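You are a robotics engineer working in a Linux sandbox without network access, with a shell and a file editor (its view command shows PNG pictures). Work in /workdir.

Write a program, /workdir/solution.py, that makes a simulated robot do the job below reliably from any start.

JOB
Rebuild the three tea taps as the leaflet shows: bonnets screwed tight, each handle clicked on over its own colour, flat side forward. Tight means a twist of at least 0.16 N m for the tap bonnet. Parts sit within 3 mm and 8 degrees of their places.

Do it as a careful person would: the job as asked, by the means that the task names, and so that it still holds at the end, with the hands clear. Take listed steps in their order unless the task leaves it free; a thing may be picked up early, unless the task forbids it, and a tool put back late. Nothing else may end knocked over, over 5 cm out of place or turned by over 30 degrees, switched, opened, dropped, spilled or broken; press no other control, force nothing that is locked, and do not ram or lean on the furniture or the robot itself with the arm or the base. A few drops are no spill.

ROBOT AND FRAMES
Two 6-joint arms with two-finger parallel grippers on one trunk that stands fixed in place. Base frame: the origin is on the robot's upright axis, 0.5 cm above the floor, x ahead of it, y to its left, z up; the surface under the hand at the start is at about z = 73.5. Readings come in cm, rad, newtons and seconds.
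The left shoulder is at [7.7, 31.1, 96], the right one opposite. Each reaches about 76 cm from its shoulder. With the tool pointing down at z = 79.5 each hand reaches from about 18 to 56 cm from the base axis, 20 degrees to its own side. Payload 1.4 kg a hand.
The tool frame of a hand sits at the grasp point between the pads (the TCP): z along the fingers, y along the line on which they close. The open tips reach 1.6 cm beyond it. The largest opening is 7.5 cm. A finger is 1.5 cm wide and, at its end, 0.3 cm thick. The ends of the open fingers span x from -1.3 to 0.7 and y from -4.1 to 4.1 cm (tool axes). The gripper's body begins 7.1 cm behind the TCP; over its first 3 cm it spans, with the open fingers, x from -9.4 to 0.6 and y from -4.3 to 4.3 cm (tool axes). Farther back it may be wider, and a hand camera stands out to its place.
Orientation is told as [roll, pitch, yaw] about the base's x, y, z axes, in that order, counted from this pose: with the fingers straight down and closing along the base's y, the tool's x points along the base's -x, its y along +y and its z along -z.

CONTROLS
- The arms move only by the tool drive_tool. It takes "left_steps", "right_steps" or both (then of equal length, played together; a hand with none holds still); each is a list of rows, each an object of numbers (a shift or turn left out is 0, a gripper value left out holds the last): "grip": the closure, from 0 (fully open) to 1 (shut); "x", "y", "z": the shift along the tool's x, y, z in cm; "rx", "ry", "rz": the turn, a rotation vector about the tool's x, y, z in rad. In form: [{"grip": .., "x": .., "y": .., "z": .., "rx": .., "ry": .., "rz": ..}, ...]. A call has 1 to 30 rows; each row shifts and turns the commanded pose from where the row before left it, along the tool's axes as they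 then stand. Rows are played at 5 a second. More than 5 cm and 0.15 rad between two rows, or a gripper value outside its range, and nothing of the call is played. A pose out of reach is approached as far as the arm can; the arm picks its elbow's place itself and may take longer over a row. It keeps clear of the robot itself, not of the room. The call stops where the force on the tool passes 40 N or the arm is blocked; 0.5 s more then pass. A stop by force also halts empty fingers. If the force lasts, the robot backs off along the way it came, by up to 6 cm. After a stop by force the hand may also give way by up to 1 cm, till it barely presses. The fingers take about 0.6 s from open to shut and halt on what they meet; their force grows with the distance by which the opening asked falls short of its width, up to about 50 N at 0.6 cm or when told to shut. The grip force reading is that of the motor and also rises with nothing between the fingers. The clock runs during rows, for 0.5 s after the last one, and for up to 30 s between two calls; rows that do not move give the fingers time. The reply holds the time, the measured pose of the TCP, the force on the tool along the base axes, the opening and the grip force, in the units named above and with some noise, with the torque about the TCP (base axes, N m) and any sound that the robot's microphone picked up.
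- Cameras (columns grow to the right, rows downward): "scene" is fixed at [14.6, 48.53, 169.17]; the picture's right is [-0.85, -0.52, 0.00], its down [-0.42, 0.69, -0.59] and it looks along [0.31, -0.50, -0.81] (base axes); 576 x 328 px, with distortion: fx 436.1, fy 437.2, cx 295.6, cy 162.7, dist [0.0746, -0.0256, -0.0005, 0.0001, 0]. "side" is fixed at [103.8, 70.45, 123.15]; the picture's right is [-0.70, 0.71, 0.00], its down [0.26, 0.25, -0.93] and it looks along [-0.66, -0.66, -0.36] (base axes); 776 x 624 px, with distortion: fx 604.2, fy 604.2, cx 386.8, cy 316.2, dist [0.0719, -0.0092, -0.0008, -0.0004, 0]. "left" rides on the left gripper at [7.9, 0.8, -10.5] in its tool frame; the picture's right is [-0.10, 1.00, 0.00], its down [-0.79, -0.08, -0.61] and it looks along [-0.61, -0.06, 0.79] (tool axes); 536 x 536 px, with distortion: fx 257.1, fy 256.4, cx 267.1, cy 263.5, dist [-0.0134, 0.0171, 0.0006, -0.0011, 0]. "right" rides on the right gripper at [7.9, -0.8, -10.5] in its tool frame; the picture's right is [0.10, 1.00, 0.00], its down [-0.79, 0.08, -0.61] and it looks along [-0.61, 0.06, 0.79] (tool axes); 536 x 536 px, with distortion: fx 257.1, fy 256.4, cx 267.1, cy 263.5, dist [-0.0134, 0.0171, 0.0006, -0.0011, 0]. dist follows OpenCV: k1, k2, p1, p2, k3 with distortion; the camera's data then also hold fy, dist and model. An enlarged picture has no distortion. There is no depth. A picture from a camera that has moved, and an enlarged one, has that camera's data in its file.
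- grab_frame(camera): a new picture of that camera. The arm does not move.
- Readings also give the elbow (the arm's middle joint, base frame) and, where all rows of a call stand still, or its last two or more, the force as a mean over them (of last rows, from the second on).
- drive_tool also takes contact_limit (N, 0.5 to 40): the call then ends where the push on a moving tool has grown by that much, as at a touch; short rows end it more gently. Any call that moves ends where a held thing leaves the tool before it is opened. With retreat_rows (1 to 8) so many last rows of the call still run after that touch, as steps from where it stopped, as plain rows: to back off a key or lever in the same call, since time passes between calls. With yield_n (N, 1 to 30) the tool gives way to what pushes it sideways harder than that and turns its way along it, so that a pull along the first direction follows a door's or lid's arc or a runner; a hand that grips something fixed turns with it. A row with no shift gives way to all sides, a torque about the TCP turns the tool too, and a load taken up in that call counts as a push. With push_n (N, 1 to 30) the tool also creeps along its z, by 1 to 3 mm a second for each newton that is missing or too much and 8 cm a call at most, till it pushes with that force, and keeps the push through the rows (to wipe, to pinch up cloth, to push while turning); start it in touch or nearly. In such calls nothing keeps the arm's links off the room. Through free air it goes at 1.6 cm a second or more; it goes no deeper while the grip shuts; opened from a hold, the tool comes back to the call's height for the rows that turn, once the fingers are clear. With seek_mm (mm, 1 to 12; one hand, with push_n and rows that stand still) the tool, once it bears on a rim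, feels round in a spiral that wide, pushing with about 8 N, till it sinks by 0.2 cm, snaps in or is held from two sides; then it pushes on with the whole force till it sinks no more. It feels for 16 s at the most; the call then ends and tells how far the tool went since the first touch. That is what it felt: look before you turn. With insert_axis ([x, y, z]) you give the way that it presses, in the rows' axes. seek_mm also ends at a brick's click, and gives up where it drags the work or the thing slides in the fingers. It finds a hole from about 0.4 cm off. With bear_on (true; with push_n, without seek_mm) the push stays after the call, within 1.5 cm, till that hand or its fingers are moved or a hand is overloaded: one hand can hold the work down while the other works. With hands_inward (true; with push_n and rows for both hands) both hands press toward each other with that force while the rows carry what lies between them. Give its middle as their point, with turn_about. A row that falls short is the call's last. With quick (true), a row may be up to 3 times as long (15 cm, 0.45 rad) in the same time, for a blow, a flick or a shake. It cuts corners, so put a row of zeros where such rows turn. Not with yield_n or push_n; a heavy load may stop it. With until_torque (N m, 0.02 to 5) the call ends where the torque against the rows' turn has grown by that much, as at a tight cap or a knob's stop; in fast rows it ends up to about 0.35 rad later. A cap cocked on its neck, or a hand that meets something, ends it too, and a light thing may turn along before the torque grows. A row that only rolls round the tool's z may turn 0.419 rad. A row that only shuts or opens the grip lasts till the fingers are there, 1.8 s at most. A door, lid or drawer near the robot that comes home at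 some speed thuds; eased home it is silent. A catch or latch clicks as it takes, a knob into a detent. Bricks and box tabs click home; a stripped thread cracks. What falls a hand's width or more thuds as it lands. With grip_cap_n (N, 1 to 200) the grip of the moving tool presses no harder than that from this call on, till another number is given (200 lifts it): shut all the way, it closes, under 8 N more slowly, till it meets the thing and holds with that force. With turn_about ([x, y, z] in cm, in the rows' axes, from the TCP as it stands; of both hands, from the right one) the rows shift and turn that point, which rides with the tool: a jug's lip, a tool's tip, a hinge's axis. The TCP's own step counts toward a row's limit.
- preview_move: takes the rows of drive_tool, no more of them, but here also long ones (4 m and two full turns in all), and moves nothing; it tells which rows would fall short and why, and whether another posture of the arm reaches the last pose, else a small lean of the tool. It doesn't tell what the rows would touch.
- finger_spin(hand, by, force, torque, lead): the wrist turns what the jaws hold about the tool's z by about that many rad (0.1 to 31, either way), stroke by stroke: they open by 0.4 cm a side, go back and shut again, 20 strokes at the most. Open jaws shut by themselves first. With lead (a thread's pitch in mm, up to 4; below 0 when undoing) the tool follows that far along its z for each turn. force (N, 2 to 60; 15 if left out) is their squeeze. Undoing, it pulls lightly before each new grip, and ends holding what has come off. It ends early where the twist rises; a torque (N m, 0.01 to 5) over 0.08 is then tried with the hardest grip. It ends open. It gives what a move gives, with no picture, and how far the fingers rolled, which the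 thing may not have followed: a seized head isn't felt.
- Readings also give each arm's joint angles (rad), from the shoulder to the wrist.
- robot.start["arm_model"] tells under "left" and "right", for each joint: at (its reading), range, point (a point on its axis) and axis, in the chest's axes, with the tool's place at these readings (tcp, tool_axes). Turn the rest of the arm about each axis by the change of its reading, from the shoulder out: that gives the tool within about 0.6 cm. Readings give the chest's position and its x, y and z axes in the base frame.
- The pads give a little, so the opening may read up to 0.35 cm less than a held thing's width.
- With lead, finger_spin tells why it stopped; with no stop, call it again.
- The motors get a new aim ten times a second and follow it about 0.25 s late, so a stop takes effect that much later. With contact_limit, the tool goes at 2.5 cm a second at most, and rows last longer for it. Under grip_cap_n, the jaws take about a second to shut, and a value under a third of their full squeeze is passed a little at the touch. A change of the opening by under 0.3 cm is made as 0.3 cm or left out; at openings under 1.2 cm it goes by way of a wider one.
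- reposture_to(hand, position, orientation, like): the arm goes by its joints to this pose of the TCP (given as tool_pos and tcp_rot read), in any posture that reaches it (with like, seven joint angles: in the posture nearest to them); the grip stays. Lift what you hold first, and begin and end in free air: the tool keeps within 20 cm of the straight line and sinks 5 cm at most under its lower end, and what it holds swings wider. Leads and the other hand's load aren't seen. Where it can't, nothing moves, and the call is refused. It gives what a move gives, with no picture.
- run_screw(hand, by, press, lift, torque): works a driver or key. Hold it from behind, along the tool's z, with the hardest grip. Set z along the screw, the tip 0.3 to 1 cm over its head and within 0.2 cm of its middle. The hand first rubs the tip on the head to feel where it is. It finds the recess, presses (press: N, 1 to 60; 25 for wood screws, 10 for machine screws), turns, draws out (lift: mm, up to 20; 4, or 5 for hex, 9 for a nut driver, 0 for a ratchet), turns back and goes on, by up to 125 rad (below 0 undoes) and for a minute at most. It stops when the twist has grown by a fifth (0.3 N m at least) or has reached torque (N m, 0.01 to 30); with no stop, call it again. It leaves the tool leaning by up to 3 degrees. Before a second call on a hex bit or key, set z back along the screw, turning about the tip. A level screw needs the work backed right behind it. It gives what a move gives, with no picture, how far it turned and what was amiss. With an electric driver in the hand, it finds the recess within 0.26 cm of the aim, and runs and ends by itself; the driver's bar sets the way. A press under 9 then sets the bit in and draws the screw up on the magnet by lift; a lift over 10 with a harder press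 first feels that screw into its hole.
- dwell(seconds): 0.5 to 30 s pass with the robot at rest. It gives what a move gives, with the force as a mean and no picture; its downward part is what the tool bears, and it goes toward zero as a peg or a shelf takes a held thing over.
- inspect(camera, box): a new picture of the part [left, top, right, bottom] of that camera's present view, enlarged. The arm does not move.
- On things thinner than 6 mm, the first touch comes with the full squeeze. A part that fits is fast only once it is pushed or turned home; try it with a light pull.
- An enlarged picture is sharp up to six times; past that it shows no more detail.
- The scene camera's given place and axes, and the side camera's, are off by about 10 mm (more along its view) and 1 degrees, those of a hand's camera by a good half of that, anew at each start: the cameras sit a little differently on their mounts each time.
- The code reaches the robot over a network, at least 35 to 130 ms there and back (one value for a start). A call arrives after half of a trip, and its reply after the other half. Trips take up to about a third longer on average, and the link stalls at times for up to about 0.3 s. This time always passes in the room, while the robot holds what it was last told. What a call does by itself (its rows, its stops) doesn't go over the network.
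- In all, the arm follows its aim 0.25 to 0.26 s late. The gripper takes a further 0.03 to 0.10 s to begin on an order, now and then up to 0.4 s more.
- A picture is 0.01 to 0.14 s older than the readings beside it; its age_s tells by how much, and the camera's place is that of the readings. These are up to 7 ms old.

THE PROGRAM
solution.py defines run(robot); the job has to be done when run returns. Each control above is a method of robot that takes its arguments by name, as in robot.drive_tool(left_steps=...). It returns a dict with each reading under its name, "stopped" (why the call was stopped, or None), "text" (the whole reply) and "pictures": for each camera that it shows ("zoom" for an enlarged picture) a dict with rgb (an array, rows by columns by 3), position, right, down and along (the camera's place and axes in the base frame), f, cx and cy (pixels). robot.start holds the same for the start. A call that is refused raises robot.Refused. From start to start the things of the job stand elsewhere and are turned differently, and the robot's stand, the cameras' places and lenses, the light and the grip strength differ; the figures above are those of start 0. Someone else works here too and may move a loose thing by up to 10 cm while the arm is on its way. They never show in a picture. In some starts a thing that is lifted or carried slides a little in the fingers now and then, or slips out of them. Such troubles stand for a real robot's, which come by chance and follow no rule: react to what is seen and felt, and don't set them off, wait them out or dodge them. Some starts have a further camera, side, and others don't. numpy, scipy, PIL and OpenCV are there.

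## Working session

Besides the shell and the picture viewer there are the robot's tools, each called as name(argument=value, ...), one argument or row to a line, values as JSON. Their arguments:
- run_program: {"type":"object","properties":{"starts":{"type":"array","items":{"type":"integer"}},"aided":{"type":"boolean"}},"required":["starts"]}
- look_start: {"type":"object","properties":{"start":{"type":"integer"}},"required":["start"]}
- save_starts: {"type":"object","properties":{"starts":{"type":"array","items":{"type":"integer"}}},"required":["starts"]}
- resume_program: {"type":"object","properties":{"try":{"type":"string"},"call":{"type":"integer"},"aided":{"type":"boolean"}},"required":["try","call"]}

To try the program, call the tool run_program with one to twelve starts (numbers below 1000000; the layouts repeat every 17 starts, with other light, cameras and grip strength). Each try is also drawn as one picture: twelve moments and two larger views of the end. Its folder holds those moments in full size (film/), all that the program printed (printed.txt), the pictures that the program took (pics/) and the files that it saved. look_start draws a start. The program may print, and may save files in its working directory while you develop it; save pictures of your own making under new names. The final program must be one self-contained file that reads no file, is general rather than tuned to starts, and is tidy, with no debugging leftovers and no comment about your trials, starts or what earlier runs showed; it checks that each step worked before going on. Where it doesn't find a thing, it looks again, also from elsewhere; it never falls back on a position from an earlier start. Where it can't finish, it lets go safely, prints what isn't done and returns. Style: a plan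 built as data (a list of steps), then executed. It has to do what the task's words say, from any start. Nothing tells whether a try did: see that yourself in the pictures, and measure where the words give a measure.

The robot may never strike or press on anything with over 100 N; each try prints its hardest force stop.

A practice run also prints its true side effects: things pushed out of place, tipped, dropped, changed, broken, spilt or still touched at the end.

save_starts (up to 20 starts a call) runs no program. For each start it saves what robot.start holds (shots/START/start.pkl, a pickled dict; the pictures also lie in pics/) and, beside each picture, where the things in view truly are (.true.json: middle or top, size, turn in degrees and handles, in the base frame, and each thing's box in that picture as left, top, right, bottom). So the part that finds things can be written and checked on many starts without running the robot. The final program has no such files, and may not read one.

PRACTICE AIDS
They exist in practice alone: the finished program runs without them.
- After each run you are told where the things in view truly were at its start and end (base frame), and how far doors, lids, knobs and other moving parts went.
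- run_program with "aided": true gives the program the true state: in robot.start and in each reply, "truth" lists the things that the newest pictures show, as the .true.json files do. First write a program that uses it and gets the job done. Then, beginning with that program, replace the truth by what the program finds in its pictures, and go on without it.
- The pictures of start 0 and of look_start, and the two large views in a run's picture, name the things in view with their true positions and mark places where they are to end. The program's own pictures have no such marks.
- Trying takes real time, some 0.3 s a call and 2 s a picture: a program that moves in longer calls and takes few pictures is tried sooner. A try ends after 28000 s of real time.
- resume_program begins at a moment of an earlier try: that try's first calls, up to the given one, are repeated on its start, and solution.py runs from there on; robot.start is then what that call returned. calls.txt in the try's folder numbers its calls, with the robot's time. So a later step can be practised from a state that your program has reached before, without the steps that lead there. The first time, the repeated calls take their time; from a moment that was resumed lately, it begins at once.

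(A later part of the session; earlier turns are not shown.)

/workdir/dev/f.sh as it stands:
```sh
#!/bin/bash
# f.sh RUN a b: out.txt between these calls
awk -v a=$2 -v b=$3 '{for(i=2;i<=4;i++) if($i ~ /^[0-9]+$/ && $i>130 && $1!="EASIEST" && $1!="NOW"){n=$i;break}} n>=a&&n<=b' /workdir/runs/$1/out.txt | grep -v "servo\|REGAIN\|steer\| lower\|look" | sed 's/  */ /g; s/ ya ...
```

View /workdir/tmp/a.png

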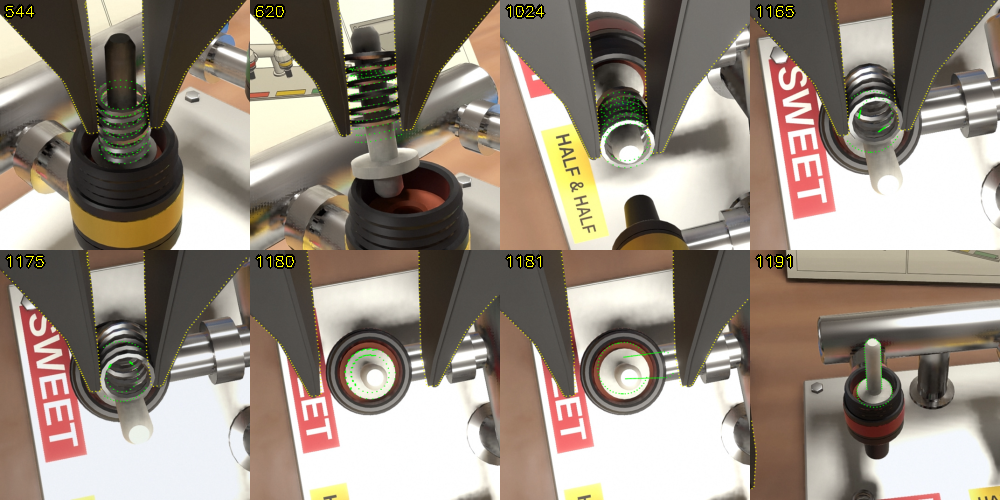

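```bash
cd /workdir
bash dev/f.sh 053_start407 500 552 140 | grep "spring left"; sed -n 96,132p dev/m4_vision.py; echo tilts; cat runs/0{47,52,53}*/out.txt | awk '/^STEP/{a=$NF;n=$5" "$6} /EASIEST/&&a==0&&$6<2.01&&$4<8{print n,$4}' | sort | uniq -c; echo slips; for f in runs/0{3,4,5}*/out.txt; do grep -B1 "TROUBLE.*slipped" $f | awk -v f=${f:5:12} '/TROUBLE/{print f,$2,$4,(p~/left the tool/?"stop":"NOSTOP")} {p=$0}'; done | grep -v "^05[01]" | awk '{c[$NF]++} $NF=="NOSTOP"{printf "%s; ",$0} END{for(k in c)print k,c[k]}'
```

```text
 502 spring left 0.45 260 moved [ 0.02 -0.02 -0.01] [ 0.02 -0.17 0.01] alt 0 TRUE [51.6, 0.5, 85.0] tilt 0 d [ 0.2 0. -0.2]
 509 spring left 0.49 242 moved [ 0.01 -0.01 -0.01] [0.08 0.19 0.03] alt 0 TRUE [51.5, 0.6, 83.8] tilt 0 d [ 0.2 -0. -0.3]
 522 spring left 0.44 221 moved [ 0.05 -0.04 0. ] [-3.59 -4.32 -0.13] alt 0 TRUE [51.6, 0.4, 83.9] tilt 7 d [ 0.3 0.1 -0.2]
 533 spring left 0.50 239 moved [ 0.01 -0. 0. ] [ 0.04 -0.2 -0.11] alt 0 TRUE [51.5, 0.5, 83.9] tilt 1 d [ 0.2 0. -0.2]
 544 spring left 0.48 210 moved [ 0.04 -0.03 0.01] [-3.16 -3.64 -0.23] alt 0 TRUE [51.6, 0.4, 83.8] tilt 6 d [ 0.2 0.1 -0.1]
 547 spring left 0.54 283 moved [-0.02 0.02 0.02] [ 0.59 -0.3 0.01] alt 0 TRUE [51.5, 0.5, 88.7] tilt 5 d [ 0.2 0.1 -0.1]
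 551 spring left 0.55 285 moved [-0.01 0.01 0.02] [ 0.21 -0.13 -0.08] alt 0 TRUE [51.5, 0.5, 88.7] tilt 5 d [ 0.2 0.1 -0.1]
            trust = total / (total + 0.3) / (1.5 * width) ** 2
            information = jacobian.T @ (jacobian * trust[:, None]) + prior
            step = np.linalg.solve(information, jacobian.T @ (trust * target) - prior @ gone)
        at = at @ from_twist(step)
    near = np.exp(-0.5 * ((offsets - (jacobian @ step)[:, None]) / 1.2) ** 2)
    return Fit(at, float((scores * near).max(1).mean()), len(jacobian))


def slide(shape, guess, sight, reach, best=3):
    """Poses that best overlay the picture when the shape's image slides by up to reach pixels."""
    trace = Trace(shape, guess, sight, 6)
    if len(trace.pixels) < 8:
        return []
    pick = slice(None, None, 1 + len(trace.pixels) // 400)
    line = np.arange(-reach, reach + 1, 2.0)
    shifts = np.dstack(np.meshgrid(line, line)).reshape(-1, 2)
    score = sight.view.strength(trace.pixels[pick, None] + shifts, trace.normals[pick], trace.tints[pick])[1]
    score = cv2.GaussianBlur(score.mean(0).reshape(len(line), -1), (0, 0), 1.0)
    tops = np.where(score == cv2.dilate(score, np.ones((3, 3))), score, 0).ravel()
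    middle = trace.pixels.mean(0)
    swings = [align(sight.view.rays(middle), sight.view.rays(middle + shifts[k])) for k in np.argsort(-tops)[:best]]
    return [sight.camera @ pose(rotation=swing) @ inv(sight.camera) @ guess for swing in swings]


def locate(shape, guess, cov, sight, reach):
    """The best fit of a shape whose image may lie up to reach pixels from the guess."""
    def merit(fit):
        gone = to_twist(inv(guess) @ fit.pose)
        return fit.support - 0.015 * np.sqrt(gone @ inv(cov) @ gone)

    fits = [refine(shape, guess, cov, sight, start, spacing=6) for start in [guess, *slide(shape, guess, sight, reach)]]
    return refine(shape, guess, cov, sight, max(fits, key=merit).pose, (2, 1.2, 0.8))


def sweep(shape, rests, cells, sight, slack):
    """Tries a shape in each of its rests on each spot of each cell (a cluster of spots), and gives the best pose
    for each rest and cell, the likeliest first. An edge counts if it is within slack pixels."""
tilts
slips
030_start310 143 plug NOSTOP; 031_start314 989 spring NOSTOP; 044_start362 707 spring NOSTOP; 046_start360 176 plug NOSTOP; 053_start397 1205 handle NOSTOP; NOSTOP 5
stop 13
```

```bash
cd /workdir; python3 - <<'E'
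import glob,re,numpy as np
least=dict(plug=.28,stem=.47,spring=.27,bonnet=.32,handle=.35);n=0
for f in sorted(glob.glob('runs/0[345]*/out.txt')):
    srch=0
    for l in open(f):
        w=l.split()
        if w and w[0]=='SEARCH': srch=1
        if not w or w[0]!='examine': continue
        s,c=float(w[4]),int(w[5]);t=least[w[2]]+.06*srch;ws=srch;srch=0
        if c<60 and ' d [' in l:
            n+=1;d=np.abs(np.array(l.split(' d [')[1].strip(']\n').split(),float)).max()
            a,b=s*c/60>t,s*(c/60)**.5>t
            if a!=b or (not b and d<1.6): print(f[5:17],w[1],w[2],w[3],'search' if ws else '',s,c,'alt',l.split('alt ')[1].split()[0],'d',d,a,b)
print(n)
E
grep -n "^class Trace" -A24 dev/m4_vision.py; grep -n "^import\|^from" dev/m1_geom.py
```

```text
51:class Trace:
52-    """The edges of a shape at a pose as one sight should show them."""
53-
54-    def __init__(self, shape, at, sight, spacing):
55-        self.view, lens = sight.view, inv(sight.camera) @ at
56-        rows = edges_of(shape, inv(lens)[:3, 3], spacing / self.view.f, placed(sight.others, inv(at)))
57-        rows = rows[self.view.shows(self.view.project(carry(lens, rows[:, :3])), 3)]
58-        self.places, self.tints = rows[:, :3], rows[:, 9:]
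59-        points = carry(lens, self.places)
60-        self.pixels = self.view.project(points)
61-        plane = np.cross(points, rows[:, 3:6] @ lens[:3, :3].T)
62-        plane *= np.where((plane * (rows[:, 6:9] @ lens[:3, :3].T)).sum(1, keepdims=True) < 0, -1, 1)
63-        plane /= norm(plane[:, :2], axis=1, keepdims=True) + 1e-12
64-        self.normals = plane[:, :2]
65-        pull = plane @ lens[:3, :3] * self.view.f / points[:, 2:]
66-        self.jacobian = np.c_[pull, np.cross(self.places, pull)]
67-
68-    def profile(self, reach):
69-        offsets = np.arange(-reach, reach + 1.0)
70-        pixels = self.pixels[:, None] + self.normals[:, None] * offsets[:, None]
71-        return self.view.strength(pixels, self.normals, self.tints)
72-
73-    def peaks(self, reach):
74-        """Offsets (px, outward) and scores of the picture's edges that lie across each edge."""
75-        size, score = self.profile(reach)
8:import contextlib
9:import functools
10:import itertools
11:import re
12:from collections import namedtuple
14:import cv2
15:import numpy as np
16:from scipy.spatial import ConvexHull
17:from scipy.spatial.transform import RotationTraceback (most recent call last):
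  File "<stdin>", line 9, in <module>
ValueError: could not convert string to float: 'board'
```

```bash
cd /workdir && wc -l dev/m*.py && cat dev/m7_work.py
```

```text
   98 dev/m1_geom.py
  228 dev/m2_shape.py
  165 dev/m3_things.py
  178 dev/m4_vision.py
  203 dev/m5_arm.py
  211 dev/m6_hand.py
  390 dev/m7_work.py
  107 dev/m8_stray.py
  261 dev/m9_job.py
    9 dev/mv.py
 1850 total
from m6_hand import *  #dev

# ---------------------------------------------------------------- handling parts

TILTS = np.arange(-177, 180, 5) * DEG
SPINS = np.arange(-180, 180, 10) * DEG
FEELING = ((0, 0), (0, 0), (-0.13, 0), (0.13, 0), (0, 0.13), (0, -0.13), (-0.27, 0), (0.27, 0))
RUN_UP = 1.4
STROKE = 90 * DEG
TIGHT_READING = 0.34
HARDEST_PUSH = 30


@functools.cache
def grips_on(kind):
    """Poses of the tool in a part's frame, in a table. Its rows: by the part's sides at each tilt, then by its
    ends. Its columns: turned about the part's axis."""
    holds = [(kind.hold if abs(tilt) < 135 * DEG else kind.size[2] / 2, tool_rotation(0, tilt)) for tilt in TILTS]
    holds += [(min(kind.size[2] / 2, 0.7 * kind.hold), turn((side * np.pi / 2, 0, 0))) for side in (1, -1)]
    return np.array([[flat_pose(0, 0, z, spin) @ pose(-rotation @ PAD, rotation) for spin in SPINS]
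                     for z, rotation in holds])


def in_tap(tap, z, yaw=0.0):
    return flat_pose(0, TAPS[tap], z, yaw)


def cheapest(costs):
    return np.unravel_index(costs.argmin(), costs.shape)


class Hand(SeeingArm):
    """Takes, fits, screws and presses parts."""

    def take(self, reply):
        super().take(reply)
        for sound in re.findall("snap|pop", str(reply.get("heard"))) if self.held else ():
            self.held.fast = sound == "snap" and self.held.name == "handle"

    def play(self, aims, opening=None, **options):
        super().play(aims, opening, **options)
        if self.held and opening is None:
            if self.stopped:
                self.take(self.robot.dwell(seconds=1))
            if self.opening < 0.7 * self.held.width(inv(self.held.at)) - 0.15:
                self.lose(self.held, "slipped out of the fingers")

    def mark_lost(self, part):
        """Notes that a part is lost, and where in the stand's frame it was last."""
        part.on, part.at, part.tap = None, inv(self.places["stand"]) @ self.where(part), None

    def lose(self, part, how):
        self.mark_lost(part)
        raise Trouble(f"the {part.name} {how}")

    def grip_costs(self, part, spin=0.0):
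        """How awkward each grip is on a part, once turned by spin. A handle is taken by its flats, edges or ends."""
        grips, at = grips_on(part.kind), self.where(part) @ flat_pose(0, 0, 0, spin)
        usable = abs(grips[..., :3, 1]).max(-1) > (0.999 if part.name == "handle" else 0)
        costs = np.full(usable.shape, np.inf)
        costs[usable] = self.costs(part, at, grips[usable], least_gap=-0.35)
        return costs

    def rise_under(self, part, tap):
        """How far a stem's seat is raised by a plug that stands proud in the tap."""
        plugs = [other for other in self.parts if (part.name, other.name, other.tap) == ("stem", "plug", tap)]
        return sum(plug.rise for plug in plugs if plug.proud)

    def tap_costs(self, part, tap, grips, yaws=SPINS):
        """A table, by grip and the part's yaw, of how awkward it is to put a part in a tap."""
        height = part.kind.lowest + self.rise_under(part, tap) + 0.15 * (part is self.held)
        seats = self.places["stand"] @ [in_tap(tap, height, yaw) for yaw in yaws]
        askew = 0.5 * wrap(np.array(yaws), np.pi) ** 2 if part.name == "handle" else 0
        straight = part.kind.clear + 0.9 - part.kind.lowest
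        return self.costs(part, seats, grips[..., None, :, :], straight=straight) + askew

    def must_see(self, name):
        """Looks at the stand or a board; if need be from farther back, and then returns."""
        if not self.look(name):
            here = inv(self.places[name]) @ self.tool
            x, y, z = self.tool[:3, 3]
            self.travel(pose((max(x - 9, 32), y, z + 4), tool_rotation(wrap(yaw_of(self.tool)) / 2, 15 * DEG)))
            if not (self.look(name) or self.find(name, self.picture())):
                raise Trouble(f"the {name} is not in sight")
            self.travel(self.places[name] @ here)

    def servo(self, name, goal, point=PAD, within=0.1):
        """Takes the tool to a pose given in the frame of the stand or a board, and checks by looking."""
        for _ in range(3):
            self.settle(self.places[name] @ goal, point, within)
            self.look(name)
            say('   servo miss', carry(self.places[name] @ goal, point) - carry(self.tool, point))  #dev
            if self.misses(self.places[name] @ goal, point) < 1.4 * within:
                break

    def lower(self, goal, force):
        """Sinks to goal in short steps. Where it sticks, it aims lower, and only then pushes ever harder, up to
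        force (N): in free air a push would throw the tool aside. It stops where it skids. Gives the last push."""
        lead = push = 0
        for _ in range(50):
            left = (self.tool - goal)[2, 3]
            if left < 0.08 or push > force:
                break
            self.follow([raised(goal, max(left - 0.3, 0) - lead)], push=push)
            say('      lower', len(LOG) - 1, push, carry(self.tool, PAD) - carry(goal, PAD), self.force, self.opening, lead)  #dev
            if left - (self.tool - goal)[2, 3] > 0.1:
                lead, push = 0, max(push - 1, 0)
            elif norm((carry(self.tool, PAD) - carry(goal, PAD))[:2]) > 0.5:
                break
            elif push or lead > 0.3:
                lead, push = 0, push + 2
            else:
                lead += 0.2
        return push

    def bear(self, goal, push):
        """Pushes down with this force, at the height where the tool is, over goal."""
        self.follow([raised(goal, (self.tool - goal)[2, 3])], push=push)
        say('      push', len(LOG) - 1, push, carry(self.tool, PAD) - carry(goal, PAD), self.force, self.opening)  #dev

    def see_resting(self, part):
        """Measures a part that lies loose, or in its tap, where it may have sunk or tipped."""
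        if not part.tap:
            doubt = ((0.5, 0.5, 0.3), 0.08) if part.stray else ((0.15, 0.15, 0.03), (0.005, 0.005, 0.05))
            nearby = [pose(turn(UP * way)[0]) @ part.at for way in SPINS[::6]]
            return self.examine(part, spread(*doubt, pose(part.middle, part.at[:3, :3].T)), nearby * part.stray)
        kind = part.kind
        sunk = [in_tap(part.tap, z, yaw_of(part.at)) for z in np.arange(kind.seat, kind.entered + 0.5, 0.55)]
        tipped = [in_tap(part.tap, min(kind.entered, 9.3) + lean / 2) @ pose(rotation=turn(lean * turn(UP * way)[0]))
                  for lean, step in ((0.2, 4), (0.45, 3), (0.7, 2), (0.95, 2)) for way in SPINS[::step]
                  if part.name not in ("handle", "spring")]
        return self.examine(part, spread((0.05, 0.05, 0.3), (0.03, 0.03, 0.15)), sunk + tipped)

    def see_tap(self, tap):
        """Measures the parts that show in a tap, from the top down. Past a held part only the first shows."""
        inside = [part for part in reversed(self.parts) if part.tap == tap]
        self.must_see("stand")
        for part in inside:
            if part.fast and part.name != "handle":
                break
            if not self.see_resting(part):
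                self.mark_lost(part)
            if part.tap: say('   NOW', part.at[:3, 3] - (0, TAPS[tap], 0), int(lean_of(part.at) / DEG), int(yaw_of(part.at) / DEG))  #dev
            if part.tap and (part.name != "spring" or self.held):
                break
        if not all(part.tap for part in inside):
            raise Trouble(f"a part did not stay in the {tap} tap")

    def see_held(self):
        """Measures the held part, which may have swung or slid between the pads."""
        part = self.held
        doubt = spread(0.05, (0.015, 0.06, 0.015), inv(part.at) @ pose(PAD)) * (1 + 8 * part.stray)
        doubt += spread((0, 0, 0.2), 0)
        swung = [about(PAD, turn((0, swing, 0))) @ part.at for swing in (-0.44, -0.22, 0.22, 0.44)]
        return self.examine(part, doubt, [*swung, inv(self.tool) @ raised(self.where(part), -0.7)])

    def check_grip(self, tap, yaw):
        """Measures the held part and checks that the fingers can still bring it into the tap at this yaw."""
        self.see_held()
        if np.isinf(self.tap_costs(self.held, tap, inv(self.held.at), [yaw])).all():
            raise Trouble(f"the {self.held.name} has moved in the fingers")

    def come_over(self, part, grip):
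        """Brings the open fingers to just above a part and measures where it is."""
        top = corners_of(placed(part.shape, part.at))[:, 2].max() - carry(part.at @ grip, PAD)[2] + 0.8
        for _ in range(2):
            self.travel(raised(self.where(part) @ grip, top + 3), part.gape(grip))
            (self.look if part.stray else self.must_see)(part.on)
            if self.misses(raised(self.where(part) @ grip, top + 3), PAD) < 2.5:
                break
        self.servo(part.on, raised(part.at @ grip, top + 0.7), within=0.2)
        if not self.see_resting(part):
            self.lose(part, "is not where it was")
        if self.misses(raised(self.where(part) @ grip, top + 0.7), PAD) > 1.4:
            raise Trouble(f"the {part.name} needs another grip")

    def close_on(self, part, grip):
        """Brings the fingers down round a part and shuts them. A spring in their way is slid back along its stem."""
        self.settle(raised(self.where(part) @ grip, (self.tool - self.where(part) @ grip)[2, 3]), PAD, 0.35)
        self.go(raised(self.where(part) @ grip, 0.1), step=0.6, learn=0.3)
        if part.stray:
            self.settle(self.where(part) @ grip, PAD, 0.14)
        else:
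            self.servo(part.on, part.at @ grip)
        self.relax()
        self.grip(0, part.kind.squeeze)
        say('   closed', len(LOG) - 1, self.opening, carry(self.tool, PAD) - carry(self.where(part) @ grip, PAD))  #dev
        if abs(self.opening - part.width(grip)) > 0.45:
            if part.sprung and self.opening > part.width(grip):
                self.go(pose(-1.6 * self.where(part)[:3, 2]) @ self.tool, step=0.3)
            self.grip(part.gape(grip))
            raise Trouble(f"the fingers missed the {part.name}")

    def take_hold(self, part, grip):
        """Grips a part. One that is deep in a tap is taken higher up, so that the fingers shut above the neck."""
        if part.tap:
            tips = corners_of(placed(hand_shape(0), part.at @ grip))[:, 2].min()
            grip = inv(part.at) @ raised(part.at @ grip, max(NECK_TOP + 0.35 - tips, 0))
            say('   TIPS', tips)  #dev
        self.come_over(part, grip)
        self.close_on(part, grip)
        part.on, part.at = self.side, inv(self.tool) @ self.where(part)
        part.at[1, 3] -= carry(part.at @ grip, PAD)[1]

    def pick(self, part, grip):
        """Lifts a part slowly till it is clear, and with it what sits on it in its tap."""
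        height = max(3, part.kind.clear + 1.3 - part.at[2, 3]) if part.tap else 3
        self.take_hold(part, grip)
        for other in self.parts[self.parts.index(part) + 1:]:
            if part.tap and other.tap == part.tap:
                self.mark_lost(other)
        part.tap, part.fast = None, False
        self.go(raised(self.tool, height), step=0.5)

    def let_go(self, ground, tap=None):
        """Opens the fingers and lifts them clear of the part."""
        part = self.held
        at = inv(self.places[ground]) @ self.where(part)
        self.grip(part.gape(inv(part.at)))
        part.on, part.at, part.tap, part.stray = ground, at, tap, not tap
        self.go(raised(self.tool, 3.5), step=0.7, learn=0.3)

    def leave_in(self, tap):
        self.look("stand")
        self.let_go("stand", tap)
        self.see_tap(tap)

    def insert(self, tap):
        """Lowers the held part lightly into a tap or over its stem, feeling round if it does not go.
        Gives the pose in the stand's frame at which it would be seated."""
        part, kind, rise = self.held, self.held.kind, self.rise_under(self.held, tap)
        spin = self.tap_costs(part, tap, inv(part.at)).argmin()

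        def goal(z):
            return in_tap(tap, z + rise, SPINS[spin]) @ inv(part.at)

        self.travel(self.places["stand"] @ goal(kind.clear + 3))
        for tries, (ahead, aside) in enumerate(FEELING):
            if part.name == "stem" and tries < 3:
                self.must_see("stand")
            else:
                self.see_tap(tap)
            if self.adrift or not all(other.sits for other in self.parts if other.tap == tap):
                break
            self.check_grip(tap, SPINS[spin])
            nudge = pose(turn(UP * yaw_of(goal(0))) @ (ahead, aside, 0))
            self.servo("stand", nudge @ goal(kind.clear + RUN_UP), part.at[:3, 3], 0.15)
            self.go(self.places["stand"] @ nudge @ goal(kind.clear + RUN_UP - 0.5), step=0.3)
            self.look("stand")
            self.check_grip(tap, SPINS[spin])
            stand = self.places["stand"] @ nudge
            self.steer(stand @ goal(kind.entered - 0.15), part.at[:3, 3])
            if kind.push:
                self.lower(stand @ goal(kind.entered - 0.4), kind.push)
            say('   LOWERED', ahead, aside, (self.tool - stand @ goal(0))[2, 3] + rise)  #dev
            self.see_held()
            at = inv(stand) @ self.where(part)
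            if part.would_sit(tap, raised(at, -rise)):
                return pose(nudge[:3, 3] / 2) @ in_tap(tap, kind.seat, SPINS[spin])
            self.go(raised(self.tool, kind.clear + rise + 3 - at[2, 3]), step=0.5)
        raise Trouble(f"the {part.name} does not go into the {tap} tap")

    def sway(self, stem):
        """How far (cm) the tip of a stem is pushed off the axis of its tap."""
        upright, tip = self.places["stand"] @ in_tap(stem.tap, stem.kind.seat), 4 * UP
        view = self.picture(carry(upright, [tip, -tip / 3]))
        neck = placed(tap_shape(stem.tap), pose(-UP * stem.kind.seat))
        upright = locate(neck, upright, spread(0.08, 0.003), self.sight(view, "stand"), 6).pose
        seen = locate(stem.shape, upright, spread(0.02, 0.04), self.sight(view, stem), 12).pose
        note_fit(self.parts.index(stem), Fit(seen, 1, 0))  #dev
        shift, ray = carry(seen, tip) - carry(upright, tip), unit(carry(seen, tip) - self.camera[:3, 3])
        unseen = np.clip(1 + ray[2] / 0.4, 0, 0.8)
        say('      SWAY', len(LOG) - 1, shift @ turn(UP * yaw_of(self.tool)), unseen, true_near(stem, seen))  #dev
        return (shift - unseen * (shift @ ray) * ray) * (1, 1, 0)

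    def ease_down(self, seat, stem):
        """Sets the held spring lightly and square on the stem's flange, clear of its shaft. If the spring drops or
        the stem rocks when the fingers open, both may jump out of the tap."""
        def goal(height):
            return self.places["stand"] @ raised(seat, height) @ inv(spring.at)

        def miss():
            return carry(self.where(spring), spring.middle) - carry(self.places["stand"] @ seat, spring.middle)

        spring = self.held
        for slack in np.linspace(1, 2.2, 12):
            self.look("stand")
            for height in (0.3, 0.15, 0.02, -0.08):
                if self.steer(goal(height), carry(spring.at, spring.middle), touch=1.5):
                    break
            square = norm(miss()[:2]) < 0.075 * slack and lean_of(self.where(spring)) < 0.8 * slack * DEG
            say('      ease', height, miss(), lean_of(self.where(spring)) / DEG, self.force[2])  #dev
            self.check_grip(stem.tap, yaw_of(seat))
            if square and miss()[2] < 0.05 * slack:
                sway = self.sway(stem)
                if norm(sway) < 0.1 * slack and lean_of(self.where(spring)) < 2 * slack * DEG:
                    return
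                seat = pose(-0.3 * sway @ self.places["stand"][:3, :3]) @ seat
            for height in (1.6, 1.1):
                self.go(goal(height), step=0.3, learn=0.25)
        raise Trouble("the spring does not settle on its stem")

    def press_home(self, plug):
        """Pushes a plug down with the held stem, at last somewhat harder than that took, and notes how far it went."""
        seat = self.insert(plug.tap)
        goal = self.places["stand"] @ seat @ inv(self.held.at)
        push = self.lower(goal, HARDEST_PUSH)
        for more in (4, 7, 9):
            self.bear(goal, min(push + more, HARDEST_PUSH))
        self.bear(goal, 3)
        self.look("stand")
        lowest = inv(self.places["stand"]) @ self.tool
        self.go(raised(self.tool, 5), step=0.5)
        self.see_held()
        plug.at = in_tap(plug.tap, (lowest @ self.held.at)[2, 3] - plug.kind.size[2])
        say('   PRESSED', plug.at[2, 3])  #dev

    def screw_stroke(self, part, readings):
        """Turns the gripped bonnet clockwise, in short steps once the torque rises. Adds to the readings of the
        torque (N m) about its axis and tells whether it has come tight."""
        axis, first, turned = carry(self.places["stand"], (0, TAPS[part.tap], 0)), self.tool, 0.0
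        while turned < STROKE - 0.01:
            step = (5 if max(readings[-3:]) > 0.15 else 15) * DEG
            angles = turned + np.linspace(0, min(step, STROKE - turned), 4)[1:]
            start, turned = raised(first, (self.tool - first)[2, 3]), angles[-1]
            poses = [about(axis, turn(-UP * angle)) @ start for angle in angles]
            self.follow(poses, push=3)
            readings.append((self.torque + np.cross(self.tool[:3, 3] - axis, self.force) / 100)[2])
            say('      tw', len(LOG) - 1, turned / DEG, 'lag', wrap(yaw_of(self.tool) - yaw_of(poses[-1])) / DEG, 'tz', readings[-1], carry(self.tool, PAD) - carry(poses[-1], PAD), self.force, self.opening)  #dev
            if readings[-2] > TIGHT_READING - 0.1 and readings[-1] > TIGHT_READING:
                return True
            if self.stopped or self.misses(poses[-1], PAD) > 0.7:
                break
        return False

    def screw(self, part, grip):
        """Screws a bonnet down, stroke by stroke. Tells whether it has come tight."""
        readings = [0.0]
        self.come_over(part, grip)
        for _ in range(14):
            part.at = in_tap(part.tap, part.at[2, 3])
            say('   STROKE', part.at[2, 3])  #dev
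            self.close_on(part, grip)
            first = self.tool
            tight = self.screw_stroke(part, readings)
            self.relax()
            self.grip(part.gape(grip) + 0.4)
            if tight or self.adrift:
                break
            back = np.linspace(wrap(yaw_of(self.tool) - yaw_of(first)), 0, 14)
            self.follow([self.where(part) @ flat_pose(0, 0, 0.2, angle) @ grip for angle in back])
            self.examine(part, spread((0.05, 0.05, 0.3), 0.03))
        self.go(raised(self.tool, 3.5), step=0.7)
        return tight

    def click_on(self, part, grip):
        """Turns a handle on its stem till its flat side is forward, and presses till it clicks."""
        self.take_hold(part, grip)
        for _ in range(4):
            self.look("stand")
            at = inv(self.places["stand"]) @ self.where(part)
            askew = wrap(yaw_of(at), np.pi)
            goal = self.places["stand"] @ in_tap(part.tap, at[2, 3], yaw_of(at) - askew) @ inv(part.at)
            say('   askew', askew / DEG, lean_of(at) / DEG, at[:3, 3])  #dev
            if abs(askew) < 2 * DEG and lean_of(at) < 2 * DEG:
                break
            left = np.linspace(askew, 0, 2 + int(abs(askew) / (4 * DEG)))[1:]
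            self.follow([about((goal @ part.at)[:3, 3], turn(UP * angle)) @ goal for angle in left], push=1)
        for push in range(6, HARDEST_PUSH + 1, 2):
            if part.fast or (goal - self.tool)[2, 3] > 0.9:
                break
            self.bear(goal, push)
        self.bear(goal, 3)
        self.relax()
        self.let_go("stand", part.tap)
        part.at = in_tap(part.tap, part.kind.seat, yaw_of(part.at))
        self.see_tap(part.tap)

    def back_off(self):
        """Frees the hand after a step that did not work, and measures what it still holds."""
        self.relax()
        if not self.held:
            self.grip(min(self.opening + 1, FULL_OPENING))
        self.go(raised(self.tool, np.clip(TABLE_HEIGHT + 24 - self.tool[2, 3], 0, 5)), step=0.7)
        if self.held:
            self.see_held()

    def park(self):
        if self.tool[0, 3] > 28 or self.tool[1, 3] * self.outward < 35 or self.tool[2, 3] < 94:
            self.stand_at(26, 38, 97, 0, 10)
```

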